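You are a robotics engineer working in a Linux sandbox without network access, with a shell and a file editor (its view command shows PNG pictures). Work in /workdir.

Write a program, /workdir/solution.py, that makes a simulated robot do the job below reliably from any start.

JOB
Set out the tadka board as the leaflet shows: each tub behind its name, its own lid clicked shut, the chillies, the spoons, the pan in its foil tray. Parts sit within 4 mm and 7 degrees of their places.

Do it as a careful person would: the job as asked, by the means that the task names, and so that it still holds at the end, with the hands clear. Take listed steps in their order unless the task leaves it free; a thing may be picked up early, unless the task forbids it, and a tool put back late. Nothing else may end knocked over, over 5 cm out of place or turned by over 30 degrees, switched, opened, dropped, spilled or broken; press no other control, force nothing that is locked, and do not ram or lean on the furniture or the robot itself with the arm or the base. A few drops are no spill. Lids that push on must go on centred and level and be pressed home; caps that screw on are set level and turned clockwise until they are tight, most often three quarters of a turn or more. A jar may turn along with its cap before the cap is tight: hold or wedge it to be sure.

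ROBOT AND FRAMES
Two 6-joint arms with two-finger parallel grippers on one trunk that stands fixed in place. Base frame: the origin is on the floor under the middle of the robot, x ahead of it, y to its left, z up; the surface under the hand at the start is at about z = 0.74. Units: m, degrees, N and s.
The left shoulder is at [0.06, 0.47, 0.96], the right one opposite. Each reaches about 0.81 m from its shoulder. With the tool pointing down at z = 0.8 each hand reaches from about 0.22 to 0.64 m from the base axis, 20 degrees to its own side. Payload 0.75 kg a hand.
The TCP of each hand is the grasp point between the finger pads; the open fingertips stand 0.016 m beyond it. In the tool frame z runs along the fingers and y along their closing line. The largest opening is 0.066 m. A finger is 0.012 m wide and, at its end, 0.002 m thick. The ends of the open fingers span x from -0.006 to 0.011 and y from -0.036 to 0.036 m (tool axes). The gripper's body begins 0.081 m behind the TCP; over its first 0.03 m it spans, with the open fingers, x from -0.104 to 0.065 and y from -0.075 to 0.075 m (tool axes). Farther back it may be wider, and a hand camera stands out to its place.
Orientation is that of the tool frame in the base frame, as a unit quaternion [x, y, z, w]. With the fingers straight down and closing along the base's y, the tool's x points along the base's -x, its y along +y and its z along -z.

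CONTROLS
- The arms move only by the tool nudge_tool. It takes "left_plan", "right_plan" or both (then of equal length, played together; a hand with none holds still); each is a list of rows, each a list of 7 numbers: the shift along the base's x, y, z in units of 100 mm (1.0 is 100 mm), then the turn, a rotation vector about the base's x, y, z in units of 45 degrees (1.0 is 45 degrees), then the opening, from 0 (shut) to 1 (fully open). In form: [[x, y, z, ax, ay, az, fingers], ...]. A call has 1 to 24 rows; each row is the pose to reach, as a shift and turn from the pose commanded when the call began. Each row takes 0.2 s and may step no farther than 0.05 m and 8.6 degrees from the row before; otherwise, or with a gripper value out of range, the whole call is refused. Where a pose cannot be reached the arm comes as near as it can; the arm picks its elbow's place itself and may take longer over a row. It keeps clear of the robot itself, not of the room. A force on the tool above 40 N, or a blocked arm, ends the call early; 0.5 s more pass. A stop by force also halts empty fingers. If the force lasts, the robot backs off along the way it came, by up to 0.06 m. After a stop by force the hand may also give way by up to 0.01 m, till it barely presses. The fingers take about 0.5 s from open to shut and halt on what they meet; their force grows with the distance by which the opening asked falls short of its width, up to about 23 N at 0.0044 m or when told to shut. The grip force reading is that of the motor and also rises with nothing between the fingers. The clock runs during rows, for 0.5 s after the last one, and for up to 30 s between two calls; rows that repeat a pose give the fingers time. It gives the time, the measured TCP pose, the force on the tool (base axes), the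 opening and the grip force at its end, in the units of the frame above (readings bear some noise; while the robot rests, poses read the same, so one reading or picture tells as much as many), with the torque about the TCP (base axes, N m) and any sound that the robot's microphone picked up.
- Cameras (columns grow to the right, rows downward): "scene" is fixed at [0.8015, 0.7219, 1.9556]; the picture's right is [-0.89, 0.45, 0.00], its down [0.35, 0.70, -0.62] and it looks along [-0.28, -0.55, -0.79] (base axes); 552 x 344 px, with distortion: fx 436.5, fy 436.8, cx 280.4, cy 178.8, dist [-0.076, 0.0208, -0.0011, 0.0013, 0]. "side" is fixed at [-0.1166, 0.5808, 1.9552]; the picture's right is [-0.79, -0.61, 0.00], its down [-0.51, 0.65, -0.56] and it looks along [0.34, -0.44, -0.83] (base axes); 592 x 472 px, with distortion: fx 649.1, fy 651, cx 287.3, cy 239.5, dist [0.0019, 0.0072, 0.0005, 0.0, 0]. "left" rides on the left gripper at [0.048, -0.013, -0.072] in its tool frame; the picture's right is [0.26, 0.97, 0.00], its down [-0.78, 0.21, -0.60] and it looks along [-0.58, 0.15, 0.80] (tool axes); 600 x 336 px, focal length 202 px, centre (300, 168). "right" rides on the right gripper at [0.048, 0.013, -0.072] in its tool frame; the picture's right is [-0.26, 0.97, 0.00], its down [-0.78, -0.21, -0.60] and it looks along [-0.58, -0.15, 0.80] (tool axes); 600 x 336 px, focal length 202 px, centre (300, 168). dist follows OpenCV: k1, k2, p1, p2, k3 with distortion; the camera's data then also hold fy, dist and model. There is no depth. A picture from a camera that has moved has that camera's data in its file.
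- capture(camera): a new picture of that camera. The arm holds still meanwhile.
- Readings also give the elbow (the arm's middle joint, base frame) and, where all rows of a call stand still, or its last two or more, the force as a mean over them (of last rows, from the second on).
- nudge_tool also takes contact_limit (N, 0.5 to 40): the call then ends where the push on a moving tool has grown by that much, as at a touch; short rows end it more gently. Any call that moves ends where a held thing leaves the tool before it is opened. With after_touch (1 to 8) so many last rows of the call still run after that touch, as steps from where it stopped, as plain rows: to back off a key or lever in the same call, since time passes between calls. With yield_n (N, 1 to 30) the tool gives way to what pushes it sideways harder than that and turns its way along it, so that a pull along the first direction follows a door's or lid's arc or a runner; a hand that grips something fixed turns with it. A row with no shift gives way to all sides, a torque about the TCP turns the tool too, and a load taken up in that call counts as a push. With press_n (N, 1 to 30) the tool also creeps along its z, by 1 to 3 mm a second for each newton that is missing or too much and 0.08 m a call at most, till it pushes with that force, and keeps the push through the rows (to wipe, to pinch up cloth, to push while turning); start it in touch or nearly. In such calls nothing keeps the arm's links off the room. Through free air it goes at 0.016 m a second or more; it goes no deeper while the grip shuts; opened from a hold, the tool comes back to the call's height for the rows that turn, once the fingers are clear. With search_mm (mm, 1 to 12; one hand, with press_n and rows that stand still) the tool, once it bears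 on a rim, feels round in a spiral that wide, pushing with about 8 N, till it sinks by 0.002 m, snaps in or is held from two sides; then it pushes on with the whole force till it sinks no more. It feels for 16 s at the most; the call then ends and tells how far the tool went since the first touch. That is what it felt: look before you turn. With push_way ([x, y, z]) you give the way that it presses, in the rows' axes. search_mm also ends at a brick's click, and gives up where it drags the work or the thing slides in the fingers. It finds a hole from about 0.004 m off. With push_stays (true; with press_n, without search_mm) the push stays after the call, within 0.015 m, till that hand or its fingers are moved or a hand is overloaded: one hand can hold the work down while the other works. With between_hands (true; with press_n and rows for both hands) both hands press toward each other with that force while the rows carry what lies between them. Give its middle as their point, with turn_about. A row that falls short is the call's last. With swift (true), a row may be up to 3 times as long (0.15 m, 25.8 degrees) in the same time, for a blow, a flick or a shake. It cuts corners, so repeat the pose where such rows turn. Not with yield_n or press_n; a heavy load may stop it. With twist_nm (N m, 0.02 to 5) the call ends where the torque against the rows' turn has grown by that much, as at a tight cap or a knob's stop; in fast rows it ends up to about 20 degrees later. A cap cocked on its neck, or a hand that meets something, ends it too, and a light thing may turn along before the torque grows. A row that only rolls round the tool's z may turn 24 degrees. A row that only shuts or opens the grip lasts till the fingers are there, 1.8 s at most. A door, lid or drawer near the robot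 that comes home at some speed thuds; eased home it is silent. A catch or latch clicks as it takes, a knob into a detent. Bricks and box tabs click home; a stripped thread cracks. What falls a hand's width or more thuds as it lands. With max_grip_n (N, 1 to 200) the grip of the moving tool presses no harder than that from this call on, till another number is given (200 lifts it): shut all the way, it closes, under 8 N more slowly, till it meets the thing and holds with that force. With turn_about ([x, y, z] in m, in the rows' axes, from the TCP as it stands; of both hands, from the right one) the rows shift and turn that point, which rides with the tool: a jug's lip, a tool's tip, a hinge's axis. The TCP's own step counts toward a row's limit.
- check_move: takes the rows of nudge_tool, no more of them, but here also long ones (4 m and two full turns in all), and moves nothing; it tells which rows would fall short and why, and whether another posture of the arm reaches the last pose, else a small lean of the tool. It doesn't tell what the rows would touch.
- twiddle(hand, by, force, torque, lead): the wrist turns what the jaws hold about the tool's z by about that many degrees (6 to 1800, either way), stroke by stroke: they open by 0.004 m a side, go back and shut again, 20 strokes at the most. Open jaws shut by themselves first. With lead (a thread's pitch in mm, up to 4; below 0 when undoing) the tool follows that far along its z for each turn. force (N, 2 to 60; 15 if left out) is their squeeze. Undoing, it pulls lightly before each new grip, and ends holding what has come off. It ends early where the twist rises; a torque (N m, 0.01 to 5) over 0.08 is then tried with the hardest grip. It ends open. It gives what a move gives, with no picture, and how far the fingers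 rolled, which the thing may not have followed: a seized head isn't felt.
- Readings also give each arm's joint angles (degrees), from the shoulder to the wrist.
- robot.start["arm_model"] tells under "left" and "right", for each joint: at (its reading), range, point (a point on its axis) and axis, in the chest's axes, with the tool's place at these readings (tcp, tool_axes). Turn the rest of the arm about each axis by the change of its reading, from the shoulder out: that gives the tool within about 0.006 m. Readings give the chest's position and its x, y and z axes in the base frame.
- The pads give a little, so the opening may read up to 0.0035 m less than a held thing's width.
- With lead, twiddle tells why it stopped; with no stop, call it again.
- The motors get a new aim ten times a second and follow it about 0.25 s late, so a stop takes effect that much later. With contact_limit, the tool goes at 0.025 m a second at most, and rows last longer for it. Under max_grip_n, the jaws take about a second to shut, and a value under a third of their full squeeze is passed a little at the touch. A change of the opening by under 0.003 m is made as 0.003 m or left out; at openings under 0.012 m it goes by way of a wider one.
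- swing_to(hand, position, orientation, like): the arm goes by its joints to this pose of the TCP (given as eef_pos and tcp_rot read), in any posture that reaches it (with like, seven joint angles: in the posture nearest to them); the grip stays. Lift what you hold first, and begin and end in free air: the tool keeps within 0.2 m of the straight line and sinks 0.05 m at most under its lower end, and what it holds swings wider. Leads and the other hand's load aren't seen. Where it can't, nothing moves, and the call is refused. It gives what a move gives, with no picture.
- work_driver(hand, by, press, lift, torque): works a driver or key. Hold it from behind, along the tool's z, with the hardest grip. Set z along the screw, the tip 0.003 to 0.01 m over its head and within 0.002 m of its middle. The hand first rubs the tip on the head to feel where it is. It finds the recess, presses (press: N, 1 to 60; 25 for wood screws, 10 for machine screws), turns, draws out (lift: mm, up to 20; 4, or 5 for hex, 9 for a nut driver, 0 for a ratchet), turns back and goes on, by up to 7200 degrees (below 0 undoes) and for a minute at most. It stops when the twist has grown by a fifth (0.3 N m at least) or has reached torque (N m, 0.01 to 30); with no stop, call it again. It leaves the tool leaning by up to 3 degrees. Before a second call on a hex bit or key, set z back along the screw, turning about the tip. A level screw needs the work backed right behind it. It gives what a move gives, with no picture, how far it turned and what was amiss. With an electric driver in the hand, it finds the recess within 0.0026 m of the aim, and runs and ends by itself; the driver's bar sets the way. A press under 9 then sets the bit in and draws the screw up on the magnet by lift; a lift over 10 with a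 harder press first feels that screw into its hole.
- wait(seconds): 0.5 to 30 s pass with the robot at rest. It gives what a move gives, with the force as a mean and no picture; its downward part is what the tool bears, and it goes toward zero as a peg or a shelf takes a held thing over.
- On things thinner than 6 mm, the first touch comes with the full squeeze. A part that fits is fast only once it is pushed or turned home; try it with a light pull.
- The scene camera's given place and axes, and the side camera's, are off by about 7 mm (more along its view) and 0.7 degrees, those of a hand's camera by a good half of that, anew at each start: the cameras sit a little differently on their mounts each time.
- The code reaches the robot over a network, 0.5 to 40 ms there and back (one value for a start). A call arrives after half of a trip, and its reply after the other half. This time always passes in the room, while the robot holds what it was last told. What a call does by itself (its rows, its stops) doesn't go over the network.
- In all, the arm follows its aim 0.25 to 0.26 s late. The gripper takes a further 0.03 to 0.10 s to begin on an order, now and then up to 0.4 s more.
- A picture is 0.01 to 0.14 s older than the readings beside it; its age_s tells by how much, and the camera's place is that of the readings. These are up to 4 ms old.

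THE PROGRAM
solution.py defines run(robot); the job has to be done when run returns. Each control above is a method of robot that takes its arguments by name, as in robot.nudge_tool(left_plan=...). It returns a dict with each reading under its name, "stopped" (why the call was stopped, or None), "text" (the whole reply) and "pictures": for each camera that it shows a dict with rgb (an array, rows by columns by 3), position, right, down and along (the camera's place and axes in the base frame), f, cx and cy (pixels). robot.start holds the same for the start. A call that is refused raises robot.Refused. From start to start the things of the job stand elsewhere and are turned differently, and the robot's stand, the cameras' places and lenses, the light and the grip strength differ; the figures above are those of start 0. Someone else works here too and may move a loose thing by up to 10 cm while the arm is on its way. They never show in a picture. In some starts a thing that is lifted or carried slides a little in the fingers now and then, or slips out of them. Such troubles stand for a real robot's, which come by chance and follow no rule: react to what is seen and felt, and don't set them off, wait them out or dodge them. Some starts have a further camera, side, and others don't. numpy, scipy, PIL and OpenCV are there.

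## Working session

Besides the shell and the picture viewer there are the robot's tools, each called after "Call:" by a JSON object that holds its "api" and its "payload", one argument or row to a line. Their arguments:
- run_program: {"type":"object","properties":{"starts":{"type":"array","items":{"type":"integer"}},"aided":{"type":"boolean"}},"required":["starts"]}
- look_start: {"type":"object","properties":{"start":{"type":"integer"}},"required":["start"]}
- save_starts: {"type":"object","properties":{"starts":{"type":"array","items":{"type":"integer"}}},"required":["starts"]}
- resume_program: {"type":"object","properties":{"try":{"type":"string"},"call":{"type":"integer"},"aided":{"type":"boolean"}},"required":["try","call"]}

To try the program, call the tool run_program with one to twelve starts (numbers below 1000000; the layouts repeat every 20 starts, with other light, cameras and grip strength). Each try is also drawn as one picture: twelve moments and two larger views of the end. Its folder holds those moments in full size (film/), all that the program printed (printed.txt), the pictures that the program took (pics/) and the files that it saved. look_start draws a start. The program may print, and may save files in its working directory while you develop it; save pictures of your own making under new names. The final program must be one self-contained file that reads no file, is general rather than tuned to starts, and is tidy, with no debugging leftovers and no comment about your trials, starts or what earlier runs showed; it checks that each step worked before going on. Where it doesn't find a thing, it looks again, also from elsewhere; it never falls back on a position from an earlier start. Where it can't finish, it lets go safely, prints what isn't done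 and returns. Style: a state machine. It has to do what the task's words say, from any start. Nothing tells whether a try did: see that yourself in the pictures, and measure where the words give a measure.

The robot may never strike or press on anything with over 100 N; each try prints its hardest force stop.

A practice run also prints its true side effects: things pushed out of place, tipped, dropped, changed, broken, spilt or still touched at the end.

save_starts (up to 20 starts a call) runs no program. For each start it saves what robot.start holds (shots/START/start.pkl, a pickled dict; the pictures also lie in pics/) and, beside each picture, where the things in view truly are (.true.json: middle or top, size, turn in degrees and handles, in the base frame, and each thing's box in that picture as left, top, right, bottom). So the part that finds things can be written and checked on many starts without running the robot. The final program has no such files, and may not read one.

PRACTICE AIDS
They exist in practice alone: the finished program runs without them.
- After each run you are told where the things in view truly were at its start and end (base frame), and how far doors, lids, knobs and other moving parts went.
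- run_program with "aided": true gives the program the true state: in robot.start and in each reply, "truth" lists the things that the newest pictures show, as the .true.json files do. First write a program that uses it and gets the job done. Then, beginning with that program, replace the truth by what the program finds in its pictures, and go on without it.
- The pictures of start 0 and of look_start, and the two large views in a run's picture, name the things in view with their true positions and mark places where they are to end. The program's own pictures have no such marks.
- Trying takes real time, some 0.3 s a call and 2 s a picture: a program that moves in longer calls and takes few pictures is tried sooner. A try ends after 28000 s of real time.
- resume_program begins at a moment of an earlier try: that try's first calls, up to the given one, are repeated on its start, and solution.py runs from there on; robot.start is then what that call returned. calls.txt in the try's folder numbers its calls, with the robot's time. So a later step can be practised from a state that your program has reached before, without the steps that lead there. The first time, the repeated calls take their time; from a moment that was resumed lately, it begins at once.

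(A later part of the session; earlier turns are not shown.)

Call:
{"api": "run_program", "payload": {
  "starts": [46,54,50,42],
  "aided": true
}}

```text
start 46: the program ran to its end; ended at 428 s after 271 calls; force stops 0; side effects: none; picture: runs/073_start46/film.png
truly, at the start (base frame, m): tadka board middle [0.569, -0.021, 0.771], turned 176.0 degrees; ghee tub middle [0.672, -0.231, 0.773], turned -33.0 degrees; hing tub middle [0.577, -0.245, 0.773], turned -90.0 degrees; cumin tub middle [0.657, -0.405, 0.773], turned -90.0 degrees; mustard tub middle [0.577, -0.325, 0.773], turned -90.0 degrees; garlic tub middle [0.577, -0.405, 0.773], turned -90.0 degrees; turmeric tub middle [0.656, -0.338, 0.773], turned -123.0 degrees; large ghee spoon middle [0.674, 0.264, 0.818], turned -90.0 degrees; medium cumin spoon middle [0.672, 0.368, 0.811], turned -90.0 degrees; small hing spoon middle [0.67, 0.316, 0.806], turned -90.0 degrees; foil drip tray middle [0.567, 0.373, 0.762], turned -90.0 degrees; black tadka pan middle [0.44, 0.329, 0.77], turned -82.0 degrees; whole chilli middle [0.499, 0.239, 0.755], turned -99.0 degrees; whole chilli middle [0.552, 0.238, 0.755], turned -90.0 degrees; whole chilli middle [0.604, 0.238, 0.755], turned -81.0 degrees; yellow lid middle [0.417, -0.325, 0.755], turned 90.0 degrees
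truly, at the end (base frame, m): tadka board middle [0.418, -0.001, 0.771], turned -91.0 degrees; ghee tub middle [0.672, -0.231, 0.773], turned -34.0 degrees; hing tub middle [0.577, -0.245, 0.773], turned -90.0 degrees; cumin tub middle [0.657, -0.405, 0.773], turned -90.0 degrees; mustard tub middle [0.577, -0.325, 0.773], turned -90.0 degrees; garlic tub middle [0.577, -0.405, 0.773], turned -90.0 degrees; turmeric tub middle [0.656, -0.338, 0.773], turned -123.0 degrees; large ghee spoon middle [0.674, 0.264, 0.818], turned -90.0 degrees; medium cumin spoon middle [0.672, 0.368, 0.811], turned -90.0 degrees; small hing spoon middle [0.67, 0.316, 0.806], turned -90.0 degrees; foil drip tray middle [0.359, 0.07, 0.766], turned 122.0 degrees; black tadka pan middle [0.311, 0.072, 0.778], turned 180.0 degrees; whole chilli middle [0.499, 0.239, 0.755], turned -99.0 degrees; whole chilli middle [0.552, 0.238, 0.755], turned -90.0 degrees; whole chilli middle [0.604, 0.238, 0.755], turned -81.0 degrees; yellow lid middle [0.417, -0.325, 0.755], turned 90.0 degrees
Not done: ghee tub, hing tub, cumin tub, mustard tub, garlic tub, turmeric tub, yellow lid, green lid, red lid, black lid, white lid, blue lid, left chilli, middle chilli, right chilli, medium spoon, small spoon, large spoon

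start 54: the program ran to its end; ended at 334 s after 186 calls; force stops 0; side effects: none; picture: runs/073_start54/film.png
truly, at the start (base frame, m): tadka board middle [0.441, 0.026, 0.771], turned -2.0 degrees; ghee tub middle [0.588, -0.182, 0.773], turned -163.0 degrees; hing tub middle [0.492, -0.18, 0.773], turned -87.0 degrees; cumin tub middle [0.579, -0.336, 0.773], turned -87.0 degrees; mustard tub middle [0.495, -0.26, 0.773], turned -87.0 degrees; garlic tub middle [0.499, -0.339, 0.773], turned -87.0 degrees; turmeric tub middle [0.575, -0.256, 0.773], turned -87.0 degrees; large ghee spoon middle [0.569, 0.281, 0.818], turned -84.0 degrees; medium cumin spoon middle [0.556, 0.385, 0.811], turned -84.0 degrees; small hing spoon middle [0.559, 0.333, 0.806], turned -84.0 degrees; foil drip tray middle [0.451, 0.378, 0.762], turned -84.0 degrees; black tadka pan middle [0.33, 0.321, 0.77], turned -76.0 degrees; whole chilli middle [0.398, 0.237, 0.755], turned -93.0 degrees; whole chilli middle [0.45, 0.242, 0.755], turned -84.0 degrees; whole chilli middle [0.502, 0.247, 0.755], turned -75.0 degrees; yellow lid middle [0.328, -0.286, 0.755], turned 96.0 degrees
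truly, at the end (base frame, m): tadka board middle [0.356, 0.011, 0.771], turned -1.0 degrees; ghee tub middle [0.588, -0.182, 0.773], turned -163.0 degrees; hing tub middle [0.492, -0.18, 0.773], turned -87.0 degrees; cumin tub middle [0.579, -0.336, 0.773], turned -87.0 degrees; mustard tub middle [0.495, -0.26, 0.773], turned -87.0 degrees; garlic tub middle [0.499, -0.339, 0.773], turned -87.0 degrees; turmeric tub middle [0.575, -0.256, 0.773], turned -87.0 degrees; large ghee spoon middle [0.569, 0.281, 0.818], turned -84.0 degrees; medium cumin spoon middle [0.556, 0.385, 0.811], turned -84.0 degrees; small hing spoon middle [0.559, 0.333, 0.806], turned -84.0 degrees; foil drip tray middle [0.283, -0.048, 0.766], turned -147.0 degrees; black tadka pan middle [0.28, -0.094, 0.777], turned -91.0 degrees; whole chilli middle [0.398, 0.237, 0.755], turned -93.0 degrees; whole chilli middle [0.45, 0.242, 0.755], turned -84.0 degrees; whole chilli middle [0.503, 0.247, 0.755], turned -75.0 degrees; yellow lid middle [0.328, -0.286, 0.755], turned 96.0 degrees
Not done: ghee tub, hing tub, cumin tub, mustard tub, garlic tub, turmeric tub, yellow lid, green lid, red lid, black lid, white lid, blue lid, left chilli, middle chilli, right chilli, medium spoon, small spoon, large spoon

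start 50: the program ran to its end; ended at 1026 s after 704 calls; force stops 0; side effects: none; picture: runs/073_start50/film.png
truly, at the start (base frame, m): tadka board middle [0.585, -0.076, 0.771], turned -94.0 degrees; ghee tub middle [0.654, -0.299, 0.773], turned -89.0 degrees; hing tub middle [0.574, -0.3, 0.773], turned -89.0 degrees; cumin tub middle [0.655, -0.459, 0.773], turned -89.0 degrees; mustard tub middle [0.556, -0.369, 0.773], turned 102.0 degrees; garlic tub middle [0.575, -0.46, 0.773], turned -89.0 degrees; turmeric tub middle [0.655, -0.379, 0.773], turned -89.0 degrees; large ghee spoon middle [0.679, 0.189, 0.818], turned -87.0 degrees; medium cumin spoon middle [0.67, 0.292, 0.811], turned -87.0 degrees; small hing spoon middle [0.671, 0.24, 0.806], turned -87.0 degrees; foil drip tray middle [0.565, 0.291, 0.762], turned -87.0 degrees; black tadka pan middle [0.441, 0.239, 0.77], turned -79.0 degrees; whole chilli middle [0.506, 0.152, 0.755], turned -96.0 degrees; whole chilli middle [0.558, 0.155, 0.755], turned -87.0 degrees; whole chilli middle [0.61, 0.158, 0.755], turned -78.0 degrees; yellow lid middle [0.415, -0.381, 0.755], turned 91.0 degrees
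truly, at the end (base frame, m): tadka board middle [0.426, -0.046, 0.771], turned -90.0 degrees; ghee tub middle [0.654, -0.299, 0.773], turned -89.0 degrees; hing tub middle [0.574, -0.3, 0.773], turned -89.0 degrees; cumin tub middle [0.655, -0.459, 0.773], turned -89.0 degrees; mustard tub middle [0.556, -0.369, 0.773], turned 102.0 degrees; garlic tub middle [0.575, -0.46, 0.773], turned -89.0 degrees; turmeric tub middle [0.655, -0.379, 0.773], turned -89.0 degrees; large ghee spoon middle [0.679, 0.189, 0.818], turned -87.0 degrees; medium cumin spoon middle [0.67, 0.292, 0.811], turned -87.0 degrees; small hing spoon middle [0.671, 0.24, 0.806], turned -87.0 degrees; foil drip tray middle [0.366, 0.026, 0.765], turned 124.0 degrees; black tadka pan middle [0.319, 0.025, 0.777], turned -180.0 degrees; whole chilli middle [0.505, 0.153, 0.755], turned -96.0 degrees; whole chilli middle [0.558, 0.155, 0.755], turned -87.0 degrees; whole chilli middle [0.61, 0.158, 0.755], turned -78.0 degrees; yellow lid middle [0.415, -0.381, 0.755], turned 91.0 degrees
Setback on trying to slide the board to where both hands reach it well (board): the fingers did not get round its wall
Setback on trying to slide the board to where both hands reach it well (board): the fingers did not get round its wall
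Not done: ghee tub, hing tub, cumin tub, mustard tub, garlic tub, turmeric tub, yellow lid, green lid, red lid, black lid, white lid, blue lid, left chilli, middle chilli, right chilli, medium spoon, small spoon, large spoon

start 42: the program ran to its end; ended at 468 s after 298 calls; force stops 0; side effects: none; picture: runs/073_start42/film.png
truly, at the start (base frame, m): tadka board middle [0.525, 0.026, 0.771], turned -90.0 degrees; ghee tub middle [0.617, -0.189, 0.773], turned -91.0 degrees; hing tub middle [0.537, -0.188, 0.773], turned -91.0 degrees; cumin tub middle [0.628, -0.351, 0.773], turned -24.0 degrees; mustard tub middle [0.519, -0.265, 0.773], turned -79.0 degrees; garlic tub middle [0.532, -0.335, 0.773], turned 97.0 degrees; turmeric tub middle [0.615, -0.269, 0.773], turned -91.0 degrees; large ghee spoon middle [0.626, 0.305, 0.818], turned -85.0 degrees; medium cumin spoon middle [0.614, 0.408, 0.811], turned -85.0 degrees; small hing spoon middle [0.616, 0.356, 0.806], turned -85.0 degrees; foil drip tray middle [0.509, 0.403, 0.762], turned -85.0 degrees; black tadka pan middle [0.387, 0.347, 0.77], turned -77.0 degrees; whole chilli middle [0.454, 0.263, 0.755], turned -94.0 degrees; whole chilli middle [0.506, 0.267, 0.755], turned -85.0 degrees; whole chilli middle [0.559, 0.272, 0.755], turned -76.0 degrees; yellow lid middle [0.375, -0.265, 0.755], turned 89.0 degrees
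truly, at the end (base frame, m): tadka board middle [0.413, 0.011, 0.771], turned -90.0 degrees; ghee tub middle [0.617, -0.189, 0.773], turned -91.0 degrees; hing tub middle [0.537, -0.188, 0.773], turned -91.0 degrees; cumin tub middle [0.628, -0.351, 0.773], turned -24.0 degrees; mustard tub middle [0.519, -0.265, 0.773], turned -79.0 degrees; garlic tub middle [0.532, -0.335, 0.773], turned 97.0 degrees; turmeric tub middle [0.615, -0.269, 0.773], turned -91.0 degrees; large ghee spoon middle [0.633, 0.302, 0.818], turned -84.0 degrees; medium cumin spoon middle [0.619, 0.408, 0.811], turned -84.0 degrees; small hing spoon middle [0.622, 0.355, 0.806], turned -84.0 degrees; foil drip tray middle [0.353, 0.083, 0.766], turned 102.0 degrees; black tadka pan middle [0.306, 0.083, 0.778], turned -180.0 degrees; whole chilli middle [0.462, 0.258, 0.755], turned -92.0 degrees; whole chilli middle [0.514, 0.264, 0.755], turned -83.0 degrees; whole chilli middle [0.567, 0.269, 0.755], turned -74.0 degrees; yellow lid middle [0.375, -0.265, 0.755], turned 89.0 degrees
Setback on trying to take the part (foil tray): the fingers did not get round it
Not done: ghee tub, hing tub, cumin tub, mustard tub, garlic tub, turmeric tub, yellow lid, green lid, red lid, black lid, white lid, blue lid, left chilli, middle chilli, right chilli, medium spoon, small spoon, large spoon
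```

```bash
cd /workdir; for s in 46 54 42; do echo == $s; sh dev/lg.sh 073_start$s | cut -c1-210; done
```

```text
== 46
SURVEY  #0 t0
  loosen 100.0
  missing [] cpu 33
  board 0.570 -0.019 176.3 cpu 33
BRING_BOARD  #47 t86
  loosen 8.0
  board 0.483 0.008 -107.7 cpu 2
BRING_BOARD  #77 t164
  loosen 8.0
  board 0.420 0.000 -91.0 cpu 2
BRING_BOARD  #103 t200
  board 0.420 0.000 -91.0 cpu 0
  left head 0->-136 lean 20 off 0mm 45d cpu 0.9
  refit foil tray p33 ok 0.79/382 change r[-0. -0.  0.] s[ 0.3 -0.8  1.1] 
GRASP foil tray #109 t210
  nip 5.1/0.0 4.3/0.9 4.6/0.1 4.9/0.2 4.3/2.2 4.6/0.1 4.3/2.3 5.1/0.1 4.1/0.7 4.6/0.1 3.8/2.1 4.1/0.6 4.1/2.5
  w 24.0 g 0.1
  refit foil tray p36 ok 0.78/379 change r[-0. -0. -0.] s[2.3 0.4 0. ] 
GRASP foil tray #146 t256
  nip 4.9/0.0 3.5/0.0 4.3/0.0 3.0/0.5 3.0/0.3 2.7/1.2 3.5/0.1 2.7/0.9 3.2/0.1 3.2/0.0 2.7/0.6 2.7/2.2 2.7/0.3 3.5/0.0 2.7/2.3
  w 3.0 g 3.3
  held p37 0.98/83 r[ 4.4 -0.5 -1.6] s[-1.9 -0.1  1.6] w 3.0 board 0.98/43 
  held p38 0.93/83 r[ 4.8 -0.7 -1.8] s[-2.   0.   1.4] w 3.0 board 0.95/87 
  lower [0. 0.] -> 0.7 r[0.4 0.3 0.2] s[-0.8  0.8 -0.3] [-1.8, 1.9, 1.2]
  POKES now 7/5y11
  refit foil tray p41 ok ... change r[-5.9 -2.  45. ] s[ 0.6 -1.   6.7] miss r[ 4.1 -4.5  0. ] s[1.  0.6 6.7] 
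COAX foil tray #202 t323
  POKES (55.7 7.5) 6/5y10 5/5y10 | (57.3 6.8) 1/0y10 0/0y10 | (57.2 6.6) 0/0y10 1/0y10 | (56.9 6.3) 0/0y10 1/0y10 | (56.9 6.6) 0/0y10 1/0y10 | now 1/0y10
  refit foil tray p45 ok ... change r[ 4.5  3.8 -0. ] s[-1.2  1.4 -6.2] miss r[ 0.3 -0.  -0. ] s[-0.4 -0.6  0.5] 
  left head -82->-181 lean 10 off 0mm 0d cpu 0.1
  refit pan p48 ok 0.88/345 change r[ 0.   0.  -0.4] s[ 0.7 -0.7 -0.2] 
GRASP pan #240 t382
  w 21.6 g 22.7
  held p49 0.87/62 r[-0.1  0.5 -0.4] s[-0.4 -0.4  0.7] w 21.6 board 0.94/96 
  held p50 0.89/61 r[-0.1  0.5 -0.4] s[-0.4 -0.4  0.7] w 21.6 board 0.93/86 
  lower [0. 0.] -> -1.4 r[ 0.1 -0.1  0.1] s[-0.   0.7  0.6] [-0.5, 1.6, 0.5]
  refit pan p53 ok 0.88/297 change r[ 0.8 -0.  -0.1] s[ 0.1  1.4 -2. ] miss r[-0.   0.8 -0.1] s[-1.4  0.1 -2. ] 
INSPECT  #260 t409
  refit pan p57 ok 0.94/197 change r[-0.9  0.8  1. ] s[-0.6 -0.1  0.3] miss r[-0.8 -0.1  0.9] s[-1.3 -0.4 -1.7] 
FINISH  #270 t425
real 417s
== 54
SURVEY  #0 t0
  loosen 100.0
  loosen 100.0
  missing [] cpu 34
  board 0.448 0.025 -2.1 cpu 34
BRING_BOARD  #47 t86
  loosen 8.0
  board 0.359 0.013 -1.0 cpu 4
BRING_BOARD  #77 t168
  board 0.359 0.013 -1.0 cpu 2
  left head -165->-226 lean 0neg off 0mm 60d cpu 0.9
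  refit foil tray p28 ok 0.80/338 change r[-0. -0.  0.] s[-0.1  0.1  0.6] 
GRASP foil tray #84 t187
  nip 4.6/0.4 4.9/0.1 3.8/0.3 3.2/0.4 3.2/1.1 3.0/2.2 2.9/2.4 3.2/0.0 3.0/0.0 2.9/1.2 2.7/2.6
  w 2.9 g 3.2
  held p29 0.85/47 r[-4.7 -1.5 -0. ] s[-2.6  0.5 -1.7] w 3.4 board 0.77/97 
  held p30 0.89/46 r[-4.1 -3.2 -0.1] s[3.1 0.9 0.2] w 3.4 board 0.81/108 
  held p31 0.78/46 r[-4.7 -2.9 -0.1] s[6.7 1.8 0.1] w 3.6 board 0.87/136 
  lower [0. 0.] -> 6.2 r[-0.4 -0.2 -0.1] s[-1.  -1.9  5.2] [-1.8, 5.1, 0.5]
  held p32 0.69/51 r[-9.2 -2.8 -0.2] s[ 3.3  1.4 -0.3] w 3.6 board 0.91/136 
  lower [0.  1.2] -> 4.5 r[-0.  -0.  -0.2] s[-1.6  0.3  3.5] [-2.8, 9.9, 2.7]
  POKES now 1/0y11
  refit foil tray p35 ok ... change r[-0.5 -0.3 60. ] s[-0.4 -0.1  0.1] miss r[-0.3 -0.5  0. ] s[-0.4 -0.1  0.1] 
  left head -75->-91 lean 20 off 0mm 0d cpu 0.2
  refit pan p38 ok 0.90/353 change r[ 0.   0.  -1.1] s[ 1.  -0.2  0.1] 
GRASP pan #149 t265
  w 21.5 g 28.8
  held p39 0.89/61 r[-0.2  0.3  0.2] s[-0.5 -0.5  0.5] w 21.5 board 1.00/50 
  held p40 0.89/61 r[-0.2  0.4  0.1] s[-0.5 -0.5  0.5] w 21.5 board 0.94/53 
  lower [0. 0.] -> -2.0 r[ 0.5  0.3 -0.1] s[-1.6  1.  -0. ] [-0.6, 2.2, -0.9]
  refit pan p43 ok 0.94/295 change r[ 0.6  0.5 -0.1] s[-1.6  1.2 -2. ] miss r[ 0.6  0.5 -0.1] s[-1.6  1.2 -2. ] 
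INSPECT  #169 t291
  refit pan p47 ok 0.87/214 change r[-1.2 -1.1 -0.2] s[ 0.6 -1.   0.9] miss r[-0.6 -0.6 -0.3] s[-1.   0.2 -1.1] 
FINISH  #185 t330
real 337s
== 42
SURVEY  #0 t0
  loosen 100.0
  missing [] cpu 35
  board 0.524 0.024 -90.5 cpu 35
BRING_BOARD  #47 t88
  loosen 8.0
  board 0.412 0.009 -90.4 cpu 2
BRING_BOARD  #75 t158
  board 0.412 0.009 -90.4 cpu 0
  left head 45->-135 lean 20 off 0mm 90d cpu 1.2
  refit foil tray p28 ok 0.74/385 change r[-0. -0.  0.] s[-0.4  0.4  0. ] 
GRASP foil tray #81 t168
  nip 4.6/0.7 3.8/1.4 3.8/2.1 3.8/1.5 4.0/0.3 4.2/0.1 4.2/0.0 4.6/0.0 3.8/2.6
  w 23.7 g 0.1
  refit foil tray p31 ok 0.77/381 change r[-0. -0. -0.] s[ 3.  -4.3  0. ] 
GRASP foil tray #112 t208
  nip 5.3/0.4 4.4/0.4 4.8/0.3 4.2/2.0 4.4/0.2 4.8/0.0 4.2/1.5 4.4/0.1 4.2/1.2 4.2/1.5 4.4/0.4 4.6/0.0 4.2/1.4 4.4/0.0 4.2/1.1 4.6/0.3 4.0/2.5
  w 23.9 g 0.0
  refit foil tray p34 ok 0.82/386 change r[-0. -0. -0.] s[ 2.6 -0.3  0.6] 
GRASP foil tray #157 t262
  !! Setback the fingers did not get round it
RECOVER foil tray #159 t268
  left head 45->-135 lean 20 off 0mm 75d cpu 1.1
  refit foil tray p37 ok 0.76/379 change r[-0. -0.  0.] s[ 4.4 -2.6 -0.1] 
GRASP foil tray #168 t282
  nip 5.3/0.1 4.4/0.0 5.0/0.1 4.2/0.3 4.6/0.0 3.6/0.4 3.4/1.2 3.2/1.7 3.2/0.7 3.2/0.5 2.7/2.1 3.6/0.1 2.9/0.4 2.7/1.2 3.4/0.2 2.7/0.7 2.5/2.2
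  w 2.7 g 3.0
  held p38 0.90/88 r[ 1.5  0.4 -0.6] s[3.2 0.2 1.1] w 2.7 board 0.92/78 
  held p39 0.88/88 r[ 2.5 -0.6 -0.9] s[ 3.   0.3 -0.7] w 2.7 board 0.97/115 
  lower [0. 0.] -> 4.2 r[-0.5 -0.5 -0.1] s[ 1.6 -1.6  3.2] [-0.7, 1.0, 1.7]
  POKES now 6/6y11
  refit foil tray p42 ok ... change r[-6.5  3.9 74.9] s[ 0.3 -0.5  6.2] miss r[ 0.9 -7.  -0. ] s[0.5 0.3 6.2] 
COAX foil tray #227 t357
  POKES (55.8 8.6) 6/5y12 8/7y12 | (56.9 8.2) 6/5y12 7/6y12 | (57.0 8.0) 5/5y12 1/0y12 | (57.6 7.3) 1/0y11 1/0y12 | (57.6 7.3) 1/1y11 1/1y12 | now 1/1y12
  refit foil tray p46 ok ... change r[ 6.2 -0.6  0. ] s[-0.8  1.  -4.9] miss r[ 1.4 -0.8 -0.1] s[-0.6 -0.5  1.3] 
  left head -77->-180 lean 10 off 0mm 0d cpu 0.1
  refit pan p49 ok 0.88/363 change r[0. 0. 1.] s[ 5.2 -5.8 -0.3] 
GRASP pan #266 t419
  w 21.4 g 32.8
  held p50 0.95/62 r[-0.1  0.6  0.9] s[-0.3 -0.4  0.9] w 21.4 board 0.97/104 
  held p51 0.95/62 r[-0.   0.7  0.8] s[-0.3 -0.4  0.9] w 21.4 board 0.95/107 
  lower [0. 0.] -> -0.5 r[ 0.1 -0.1  0.1] s[0.2 0.2 1.5] [-0.6, 2.3, 2.6]
  refit pan p54 ok 0.89/305 change r[ 0.9 -0.8  0.1] s[ 0.5  0.6 -1.5] miss r[0.8 0.9 0.1] s[-0.6  0.5 -1.5] 
INSPECT  #287 t448
  refit pan p58 ok ... change r[-1.2  1.   1.1] s[-0.5 -0.2  0.8] miss r[-0.1 -0.3  1.2] s[-0.4 -0.  -0.7] 
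FINISH  #297 t464
real 465s
```

```bash
cd /workdir; sh dev/lg.sh 073_start50 | cut -c1-200 | grep -v "refit pan\|held p"
```

```text
SURVEY  #0 t0
  loosen 100.0
  loosen 100.0
  missing [] cpu 36
  board 0.589 -0.078 -93.8 cpu 36
BRING_BOARD  #47 t86
  !! Setback the fingers did not get round its wall
RECOVER  #56 t135
BRING_BOARD  #62 t142
  !! Setback the fingers did not get round its wall
RECOVER  #70 t153
BRING_BOARD  #76 t159
  loosen 8.0
  board 0.459 -0.053 -90.8 cpu 2
BRING_BOARD  #104 t200
  loosen 8.0
  board 0.431 -0.049 -90.5 cpu 2
BRING_BOARD  #134 t250
  board 0.431 -0.049 -90.5 cpu 0
  left head -30->-135 lean 20 off 0mm 15d cpu 0.8
  refit foil tray p37 ok 0.71/382 change r[-0. -0. -0.] s[-0.3  0.3  1. ] 
GRASP foil tray #141 t266
  nip 4.3/0.1 4.3/0.1 4.7/0.0 4.3/0.0 4.3/0.0 5.0/0.0 4.0/0.0 4.0/0.0 4.3/0.1 4.3/0.0 2.9/0.9 4.0/0.1 4.0/0.2 3.2/0.2 2.9/2.4
  w 2.9 g 3.2
  lower [0. 0.] -> 1.8 r[-0.3 -0.1 -0.1] s[-0.2 -1.2  0.8] [-1.2, 1.3, 1.2]
  POKES now 9/8y10
  refit foil tray p42 ok ... change r[-4.9 -8.1  0. ] s[ 2.9 -2.7  8.9] miss r[  8.7  -3.8 -14.9] s[2.7 2.9 8.9] 
COAX foil tray #191 t322
  POKES (56.3 8.8) 8/7y10 7/7y10 | (57.2 9.0) 6/5y10 7/6y12 | (56.4 8.8) 8/7y11 7/6y11 | (56.4 8.6) 6/6y10 7/6y10 | (56.3 7.9) 6/6y11 7/6y11 | now 7/6y11
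  refit foil tray p46 ok ... change r[-3.8  8.1 14.3] s[-3.   1.9 -1.9] miss r[ 1.6 -7.4 -0.1] s[ 0.8 -0.1  6.9] 
COAX foil tray #229 t374
  POKES (56.7 9.1) 6/6y12 7/6y11 | (56.9 9.0) 6/6y13 7/6y12 | (56.8 8.6) 7/7y12 7/6y12 | (56.9 8.5) 7/7y12 7/6y12 | (56.3 7.9) 6/6y13 7/6y12 | now 7/6y12
  refit foil tray p50 ok ... change r[1.3 0.  0.3] s[-0.6 -0.3  0.1] miss r[ 1.6 -6.1  0.2] s[ 1.1 -0.7  7. ] 
COAX foil tray #269 t427
  POKES (56.7 8.6) 7/7y12 7/6y12 | (56.6 8.3) 6/6y13 7/7y14 | (55.6 8.2) 7/7y13 7/7y10 | (56.1 8.9) 10/9y12 7/6y12 | (56.5 7.7) 6/6y13 7/6y11 | now 7/6y11
  refit foil tray p54 ok ... change r[-1.2  0.8 -0. ] s[-0.2 -0.1  0.2] miss r[ 0.8 -7.3  0.2] s[ 1.3 -0.9  7.2] 
COAX foil tray #307 t480
  POKES (56.9 9.0) 7/6y12 7/6y11 | (56.9 8.7) 6/6y13 7/6y9 | (57.5 8.6) 7/6y11 7/6y11 | (57.3 8.0) 6/6y13 7/6y12 | (57.2 7.6) 6/5y14 7/7y11 | now 7/7y11
  refit foil tray p58 ok ... change r[-1.2  1.  -0. ] s[-1.1 -1.4 -0.5] miss r[-0.2 -8.5  0.3] s[ 2.7 -2.   6.6] 
COAX foil tray #344 t530
  POKES (56.3 8.8) 8/7y13 7/6y13 | (56.6 8.1) 6/6y14 7/7y13 | (56.5 8.8) 8/8y12 7/6y12 | (56.2 8.1) 7/6y11 7/7y10 | (56.2 8.6) 9/8y14 7/6y13 | now 7/6y13
  refit foil tray p62 ok ... change r[ 1.1 -1.5  0. ] s[ 1.7  1.5 -0.6] miss r[ 1.3 -7.5  0.2] s[ 1.2 -0.4  6. ] 
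COAX foil tray #380 t581
  POKES (56.4 9.0) 7/7y13 7/6y12 | (56.6 9.0) 6/6y13 7/6y12 | (56.4 8.7) 7/7y13 7/6y12 | (56.1 8.1) 6/6y13 8/8y8 | (56.2 8.4) 9/9y12 6/6y11 | now 6/6y11
  refit foil tray p66 ok ... change r[-0.4 -0.7  0. ] s[ 0.6  0.2 -0.6] miss r[ 1.9 -7.8  0.2] s[0.9 0.2 5.5] 
COAX foil tray #420 t634
  POKES (56.4 8.8) 7/6y12 6/6y11 | (56.7 8.5) 6/6y13 7/7y11 | (56.4 8.6) 7/7y14 7/6y14 | (56.5 8.1) 6/5y15 7/7y11 | (56.6 8.5) 7/7y14 7/6y13 | now 7/6y13
  refit foil tray p70 ok ... change r[1.2 0.6 0. ] s[-1.2 -0.7  1.1] miss r[ 1.3 -6.6  0.2] s[ 1.7 -1.   6.6] 
COAX foil tray #459 t686
  POKES (56.5 8.7) 7/7y14 7/7y14 | (56.6 8.2) 6/6y14 8/6y12 | (56.1 7.8) 7/6y14 7/6y13 | (55.9 8.0) 6/6y14 7/7y12 | (56.1 8.4) 9/8y14 7/6y14 | now 7/6y14
  refit foil tray p74 ok ... change r[-1.2  0.3 -0.3] s[ 0.5  0.  -0.3] miss r[ 1.  -7.7 -0.1] s[ 1.6 -0.5  6.3] 
COAX foil tray #499 t739
  POKES (56.2 9.3) 7/7y14 7/6y14 | (56.1 8.3) 6/6y15 7/7y13 | (56.3 8.6) 9/9y9 7/6y8 | (55.3 8.3) 8/7y8 7/6y6 | (56.2 7.9) 7/6y7 7/6y6 | now 7/6y6
  refit foil tray p78 ok ... change r[ 1.4 -1.8  0.3] s[ 0.3 -0.2  0. ] miss r[ 2.8 -6.4  0.1] s[ 1.8 -0.2  6.4] 
  right head 90->45 lean 14 off 0mm 45d cpu 1.1
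  refit foil tray p81 ok ... change r[0.8 0.3 0. ] s[ 1.4 -0.1 -1.4] miss r[ 2.5 -5.6  0.1] s[2.  1.2 5. ] 
GRASP foil tray #546 t806
  nip 4.0/0.8 4.0/0.0 3.2/0.7 3.6/0.7 4.0/0.0 3.6/0.1 3.6/0.2 3.2/0.7 4.0/0.0 3.6/0.1 2.9/0.4 2.9/2.1 3.2/0.5 2.9/2.8
  w 2.9 g 2.9
  lower [0. 0.] -> 0.0 r[-0.5  0.1 -0. ] s[ 0.  -1.6 -1. ] [0.2, -1.7, 0.9]
  POKES now 7/7y11
  refit foil tray p86 ok ... change r[-5.5  4.3 44.8] s[ 1.6 -1.5  4.7] miss r[-1.8 -6.6 -0.2] s[1.5 1.6 4.7] 
COAX foil tray #593 t857
  POKES (56.7 8.6) 6/6y12 6/6y12 | (57.2 10.0) 7/7y12 6/6y12 | (56.7 8.3) 6/6y12 6/6y12 | (56.6 8.5) 7/6y12 6/6y12 | (56.6 8.3) 7/6y12 6/6y12 | now 6/6y12
  refit foil tray p90 ok ... change r[ 0.7 -4.1  0.5] s[-2.3  0.2  1.3] miss r[ 2.3 -5.9  0.1] s[ 1.4 -0.7  6. ] 
COAX foil tray #635 t917
  POKES (56.6 8.8) 6/6y12 6/6y12 | (57.2 8.3) 4/4y11 1/0y11 | (57.0 7.5) 0/0y11 0/0y11 | (57.2 8.1) 0/0y11 0/0y11 | (56.9 7.7) 1/0y11 1/0y11 | now 1/0y11
  refit foil tray p94 ok ... change r[ 5.1  2.  -0.1] s[ 0.   2.  -5.5] miss r[ 0.3 -0.8  0. ] s[-0.7 -0.6  0.4] 
  left head -79->-180 lean 10 off 0mm 0d cpu 0.1
GRASP pan #672 t976
  w 21.2 g 33.0
  lower [0. 0.] -> -2.1 r[-0.1 -0.2  0.2] s[ 0.5 -0.8 -0.1] [0.4, -0.5, 1.9]
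INSPECT  #693 t1005
FINISH  #703 t1021
real 942s
```

```bash
cd /workdir; sed -n 140,175p dev/util.py | cut -c1-220; cat > dev/calls.py <<'E'
"""calls.py RUN a b [thing]: per-call readings"""
from util import *
run,a,b=sys.argv[1],int(sys.argv[2]),int(sys.argv[3]); names=sys.argv[4:]
L=pickle.load(open(glob.glob(f'/workdir/runs/{run}*/log.pkl')[0],'rb'))
for i in range(a,min(b+1,len(L))):
    n,k,r=L[i]
    if n=='capture': print(i,'capture'); continue
    o=[]
    for h in ('left','right'):
        if k.get(h+'_plan') is not None:
            p=np.array(k[h+'_plan']); o+=[h[0],len(p),'d',(p[-1,:3]*100).round(1),'pos',(np.array(r[h+'_eef_pos'])*1000).round(1),'F',r[h+'_contact_force'],'w %.1f g %.1f'%(r[h+'_gripper_width']*1000,r[h+'_grip_force'])]
    for t in r.get('truth') or []:
        if any(m in t['name'] for m in names): o+=[(np.array(t['centre'])*1000).round(),t['yaw'],t['tilt']]
    print(i,*o,(r.get('stopped') or '')[:40],r.get('heard') or '')
E
cd dev; python3 calls.py 073_start42 150 162 foil small; python3 calls.py 073_start50 48 72 board
```

```text
_CAP={}
def rec(run):
    """calibrated views of a traced run, numbered from 1 as in log.txt"""
    if len(run)==3: run=os.path.basename(glob.glob(f'/workdir/runs/{run}_*')[0])
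    if run not in _CAP: _CAP[run]=(pickle.load(open(f'/workdir/runs/{run}/rec.pkl','rb')),pickle.load(open(f'/workdir/runs/{run}/log.pkl','rb')),[f for f in sorted(glob.glob(f'/workdir/runs/{run}/pics/*.png'),key=lambda 
    return _CAP[run]
def vw(run,n,cal=None):
    R,L,F=rec(run); r=R[n-1]; p=dict(L[r['call']][2]['pictures'][r['hand']]); p['rgb']=cv2.imread(F[n-1-len(R)])[...,::-1].copy()
    v=View(p,r['camera'] if cal is None else cal.camera(r['hand'],r['q']),r['hand'],r['q']); v.tool=r['tool'] if cal is None else cal.tool(r['hand'],r['q']); v.r=r; v.n=n; v.width=r['width']; cover_fingers(v,v.tool,r['wi
def snap(run,k):
    import io,zlib,lib
    S=pickle.load(open(glob.glob(f'/workdir/runs/{run}*/snap.pkl')[0],'rb')); s=S[k]
    U=type('U',(pickle.Unpickler,),{'persistent_load':lambda s,p: None if p=='@robot' else p[1] if isinstance(p,tuple) else getattr(lib,p)})
    j=Job.__new__(Job); j.__dict__.update(U(io.BytesIO(zlib.decompress(s[3]))).load()); return j
def unroll(v,place,k=2,kz=3,gamma=.7,span=110):
    a=np.arange(-span*k,span*k)/k*DEG-math.pi/2; z=np.arange(44*kz,8*kz,-1)/kz*MM
    P=apply(place,20.75*MM*bearings(a)[None]+z[:,None,None]*UP); im=v.sample(v.rgb,v.project(P),cv2.INTER_CUBIC,cv2.BORDER_CONSTANT)
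    ok=((v.eye-P)*(bearings(a)@place[:3,:3].T)[None]).sum(-1)>0; im=im*(ok&v.shows(v.project(P)))[...,None]
    im=(255*(np.clip(im/np.percentile(im.max(2),99),0,1))**gamma).astype(np.uint8)
    for t in(-57,0,57): im[:5,(t+span)*k]=(255,0,255); im[-5:,(t+span)*k]=(255,0,255)
    return im
def tool_at(cal,h,r):
    a=Arm.__new__(Arm); a.hand=h; a.sounds=[]; a.read(r); return cal.tool(h,a.q)
def truth_of(r,name):
    return next((t for t in r.get('truth') or [] if name in t['name']),None)
150 l 2 d [0. 0. 0.] pos [562.4 356.6 782.6] F [-1.8, 1.6, 0.6] w 23.9 g 0.0 [616. 356. 806.] -85.0 1 [514. 399. 762.] -84.0 0  
151 l 4 d [-12.6 -14.2  54.7] pos [552.  343.1 825.9] F [2.3, -0.7, -2.1] w 23.9 g 0.0 [616. 356. 806.] -85.0 1 [514. 399. 762.] -84.0 0  
152 l 19 d [-72.1 104.7  23.8] pos [476.  444.1 862.4] F [-3.2, -0.4, 0.0] w 65.5 g 0.1 [616. 356. 806.] -85.0 1 [514. 399. 762.] -84.0 0  
153 capture
154 l 17 d [ -9.8 -88.3  -1.9] pos [467.8 359.8 861.5] F [-3.1, 1.9, 0.4] w 65.5 g 0.0 [616. 356. 806.] -85.0 1 [514. 399. 762.] -84.0 0  
155 capture
156 l 6 d [ 87.3  -8.7 -31.5] pos [554.3 350.3 828.6] F [-4.8, 1.6, -0.5] w 65.5 g 0.0 [616. 356. 806.] -85.0 1 [514. 399. 762.] -84.0 0  
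157 capture
158 l 1 d [0. 0. 0.] pos [555.2 350.3 828.1] F [-1.2, 0.2, 0.2] w 25.6 g 0.1 [616. 356. 806.] -85.0 1 [514. 399. 762.] -84.0 0  
159 l 6 d [ 14.6  12.6 -44.8] pos [577.1 352.5 804.1] F [-14.0, 2.7, 20.6] w 25.6 g 0.1 [619. 356. 807.] -85.0 4 [516. 399. 768.] -84.0 3  
160 l 1 d [  7.9 -11.1  25. ] pos [577.1 350.  805.2] F [-11.2, 2.6, 2.7] w 25.6 g 0.1 [622. 355. 806.] -84.0 2 [519. 396. 762.] -83.0 0  
161 l 2 d [0. 0. 0.] pos [577.8 347.7 805.5] F [-5.7, -0.4, 3.1] w 35.7 g 0.1 [622. 355. 806.] -84.0 2 [519. 396. 762.] -83.0 0  
162 l 4 d [-11.1 -19.8  55.9] pos [566.2 334.  847.1] F [-0.4, -0.2, -1.8] w 35.7 g 0.1 [622. 355. 806.] -84.0 2 [519. 396. 762.] -83.0 0  
48 r 24 d [-219.1  -75.7   72.3] pos [ 335.4 -384.6 1035.4] F [3.8, 1.8, 1.3] w 65.9 g 0.1 [585. -76. 771.] -94.0 0  
49 r 5 d [-41.2 -13.6  13.1] pos [ 294.5 -398.1 1050.4] F [3.0, 1.9, 1.2] w 65.9 g 0.0 [585. -76. 771.] -94.0 0  
50 l 24 d [ 177.  -376.5 -230.4] pos [465.1  26.6 814.8] F [-1.9, 2.4, -0.2] w 65.9 g 0.0 [585. -76. 771.] -94.0 0  
51 capture
52 r 12 d [ 213.7  189.4 -227. ] pos [ 501.4 -213.6  819.8] F [-2.8, -2.9, 0.5] w 65.9 g 0.0 [585. -76. 771.] -94.0 0  
53 capture
54 l 1 d [0. 0. 0.] pos [466.1  25.7 814.8] F [1.2, -0.9, 1.6] w 29.9 g 0.0 [585. -76. 771.] -94.0 0  
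55 l 4 d [  0.7 -19.1 -38.6] pos [466.9   7.3 777.2] F [1.3, -0.8, 1.3] w 29.9 g 0.1 [585. -76. 771.] -94.0 0  
56 l 1 d [-0.4  2.5  6.8] pos [464.5   9.6 772.8] F [3.9, -5.0, -1.2] w 29.9 g 0.0 [585. -76. 771.] -94.0 0  
57 l 1 d [ 0.  -0.3 -4.8] pos [464.5   9.7 772.7] F [3.2, -4.2, -0.5] w 29.9 g 0.0 [585. -76. 771.] -94.0 0  
58 l 2 d [0. 0. 0.] pos [464.9   9.4 772.7] F [0.2, 0.3, 0.7] w 40.0 g 0.1 [585. -76. 771.] -94.0 0  
59 l 4 d [ 0.4 19.9 50.6] pos [464.5  28.  814.2] F [5.9, -4.7, -2.8] w 40.0 g 0.1 [585. -76. 771.] -94.0 0  
60 r 1 d [-1.7 -1.9  1.8] pos [ 502.8 -212.8  819.7] F [1.1, 0.9, 0.5] w 65.9 g 0.0 [585. -76. 771.] -94.0 0  
61 r 2 d [0. 0. 0.] pos [ 502.7 -212.8  819.7] F [1.0, 0.4, -0.4] w 65.9 g 0.0 [585. -76. 771.] -94.0 0  
62 r 4 d [-6.8  4.5 56.1] pos [ 492.9 -212.5  861.5] F [-0.4, 0.5, -2.8] w 65.9 g 0.0 [585. -76. 771.] -94.0 0  
63 r 11 d [-206.4 -191.4  172.4] pos [ 294.3 -397.9 1053.5] F [2.2, 1.3, 1.6] w 65.9 g 0.1 [585. -76. 771.] -94.0 0  
64 l 1 d [ 3.4 -5.5 14.8] pos [467.   25.9 824.7] F [0.9, 0.9, -2.7] w 65.9 g 0.1 [585. -76. 771.] -94.0 0  
65 capture
66 r 12 d [ 213.4  189.  -231.8] pos [ 499.4 -213.4  817.7] F [-3.5, -2.5, 0.8] w 65.9 g 0.0 [585. -76. 771.] -94.0 0  
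67 capture
68 l 1 d [0. 0. 0.] pos [468.3  24.5 827.9] F [5.1, -4.6, -0.8] w 29.9 g 0.0 [585. -76. 771.] -94.0 0  
69 l 5 d [ -2.7 -17.  -62.8] pos [465.5   8.4 780.1] F [-3.6, 4.6, 0.6] w 29.9 g 0.1 [585. -76. 771.] -94.0 0  
70 l 1 d [ 0.   2.7 -1.9] pos [465.3   8.5 779.3] F [-3.3, 2.3, 0.7] w 29.9 g 0.1 [585. -76. 771.] -94.0 0  
71 l 1 d [ 0.2 -2.   9.2] pos [465.2   8.4 779.3] F [2.6, -2.0, -0.8] w 29.9 g 0.0 [585. -76. 771.] -94.0 0  
72 l 2 d [0. 0. 0.] pos [465.1   8.3 779.4] F [3.0, -3.0, -0.4] w 40.0 g 0.1 [585. -76. 771.] -94.0 0  
```

```bash
cd /workdir/dev; cat > /tmp/e.py <<'E'
import sys; sys.path.insert(0,'/workdir/dev')
from ed import sub
sub('26_','''              for turn in ALL_ROUND for grasp in pinches((59, 0, 16.5), (-90, 90), best_lean=25)]''','''              for turn in np.arange(16) * 22.5 for grasp in pinches((59, 0, 16.5), (-90, 90), best_lean=25)]''')
sub('26_','POKES = LOW_SIDE + np.radians([0, 30, 0, 0, 0])','POKES = LOW_SIDE + np.radians([0, 30, 0, 25, 10])')
sub('26_','''and else an eighth of a turn from there."""''','''and else close to that."""''')
sub('26_','''        return (off < 5 * DEG) + 0.3 * (np.abs(off - 45 * DEG) < 5 * DEG)''','''        return np.exp(-off / (35 * DEG)) * (off < 50 * DEG)''')
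sub('26_','''    def poke(self, side, skew):
''','''    def poke(self, side, skew, tries):
''')
sub('26_','''        height = 7.5 + 6 *''','''        height = max(4.8, 7.5 - 0.7 * tries) + 6 *''')
sub('26_','''in the board's frame."""
        out = bearings(side)''','''in the board's frame.
        The lower they push, the better it works, so they go a little nearer to the floor at each try."""
        out = bearings(side)''')
sub('50_','24 if self.part.large else 8','16 if self.part.large else 8')
sub('60_','''        self.tries[foil, State.COAX] += 1
        options = [(arm, skew, scene.board.place @ np.array([foil.poke(side, skew * DEG) for side in foil.POKES]))
                   for arm in self.arms for skew in (0, -15, 15, -30, 30)]
        scores = [ease(arm, pokes[:, -1], 0.0, [], scene.obstacles(foil)).min() / (1 + abs(skew) / 15)
                  for arm, skew, pokes in options]
        if not any(scores):
            raise Setback("the fingers can't get at it")
        arm, skew, pokes = options[np.argmax(scores)]
''','''        self.tries[foil, State.COAX] += 1
        options = [(arm, skew, np.array([foil.poke(side, skew * DEG, self.tries[foil, State.COAX]) for side in foil.POKES]))
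                   for arm in self.arms for skew in (0, -15, 15, -30, 30)]
        scores = [ease(arm, scene.board.place @ pokes[:, -1], 0.0, [], scene.obstacles(foil)).min() / (15 + abs(skew))
                  for arm, skew, pokes in options]
        if not any(scores):
            raise Setback("the fingers can't get at it")
        arm, _, pokes = options[np.argmax(scores)]
''')
sub('60_','self.travel(arm, raised(pokes[0, 0], 0.04))','self.travel(arm, raised(scene.board.place @ pokes[0, 0], 0.04))')
sub('60_','''        for side in foil.POKES:
            above, before, against = scene.board.place @ foil.poke(side, skew * DEG)
''','''        for above, before, against in scene.board.place @ pokes:
''')
sub('60_','''rot_z(part.FACET_STEP))
            return State.APPROACH''','''rot_z(part.FACET_STEP))
            return State.PLAN''')
sub('60_','''        return State.GRASP if as_planned and freedom(arm, part.place @ self.transfer.grasp) else State.PLAN
''','''        tool = part.place @ self.transfer.grasp
        clear = ease(arm, tool[None], part.gape, [], scene.obstacles(part, part.base)).any()
        return State.GRASP if as_planned and clear else State.PLAN
''')
sub('60_','arm.settle(board.place @ grasp, 2.5 * MM, 3 * MM, tries=1)','arm.settle(board.place @ grasp, 3.5 * MM, 3.5 * MM, tries=3)')
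sub('30_','norm(miss[:3]) < 1 * DEG:','norm(miss[:3]) < 0.7 * DEG + sideways / 0.13:')
E
python3 /tmp/e.py; cd ..; python3 dev/build.py dev/trace.py exp/truthlog.py; echo "_MAX=2500" >> solution.py; cd dev; timeout 550 python3 p3.py 1 6 14 2>&1 | cut -c1-200; cat harness.py | head -30
```

```text
1 nearest 0.42 (13, array([ 0.42, -0.02]), -87) (13, [array([-140.,  -61.,    9.]), array([139., -67.,   9.])]) 0.7 0.3
    ['ghee tub x3 0s', 'hing tub x3 1s', 'cumin tub x3 1s', 'mustard tub x3 1s', 'garlic tub x3 1s', 'turmeric tub x3 1s', 'right chilli x2 9s']
6 nearest 0.48 (39, array([0.48, 0.01]), -90) (29, [array([139., -72.,   9.]), array([109., 122.,   9.])]) 1.1 0.4
    ['ghee tub x3 0s', 'hing tub x3 0s', 'cumin tub x3 0s', 'mustard tub x3 1s', 'garlic tub x3 1s', 'turmeric tub x3 1s', 'right chilli x2 4s']
14 nearest 0.37 (13, array([ 0.37, -0.01]), -2) (13, [array([109., 122.,   9.]), array([ -72., -126.,    9.])]) 8.7 0.3
    ['ghee tub x3 3s', 'hing tub x3 1s', 'cumin tub x3 1s', 'mustard tub x3 0s', 'garlic tub x3 1s', 'turmeric tub x3 1s']
import pickle, time, numpy as np
class Rec:
    """logs calls and replies; pictures are stored by the runner itself"""
    def __init__(s,robot):
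        s._r=robot; s.start=robot.start; s.Refused=robot.Refused; s.log=[('start',{},s.strip(robot.start))]
    def strip(s,r):
        r=dict(r); r['pictures']={k:{a:b for a,b in v.items() if a!='rgb'} for k,v in r.get('pictures',{}).items()}; return r
    def __getattr__(s,n):
        f=getattr(s._r,n)
        def call(**k):
            if len(s.log)>globals().get('_MAX',2500): raise RuntimeError('too many calls')
            r=f(**k); s.log.append((n,k,s.strip(r))); return r
        return call
    def dump(s): pickle.dump(s.log,open('log.pkl','wb'))
```

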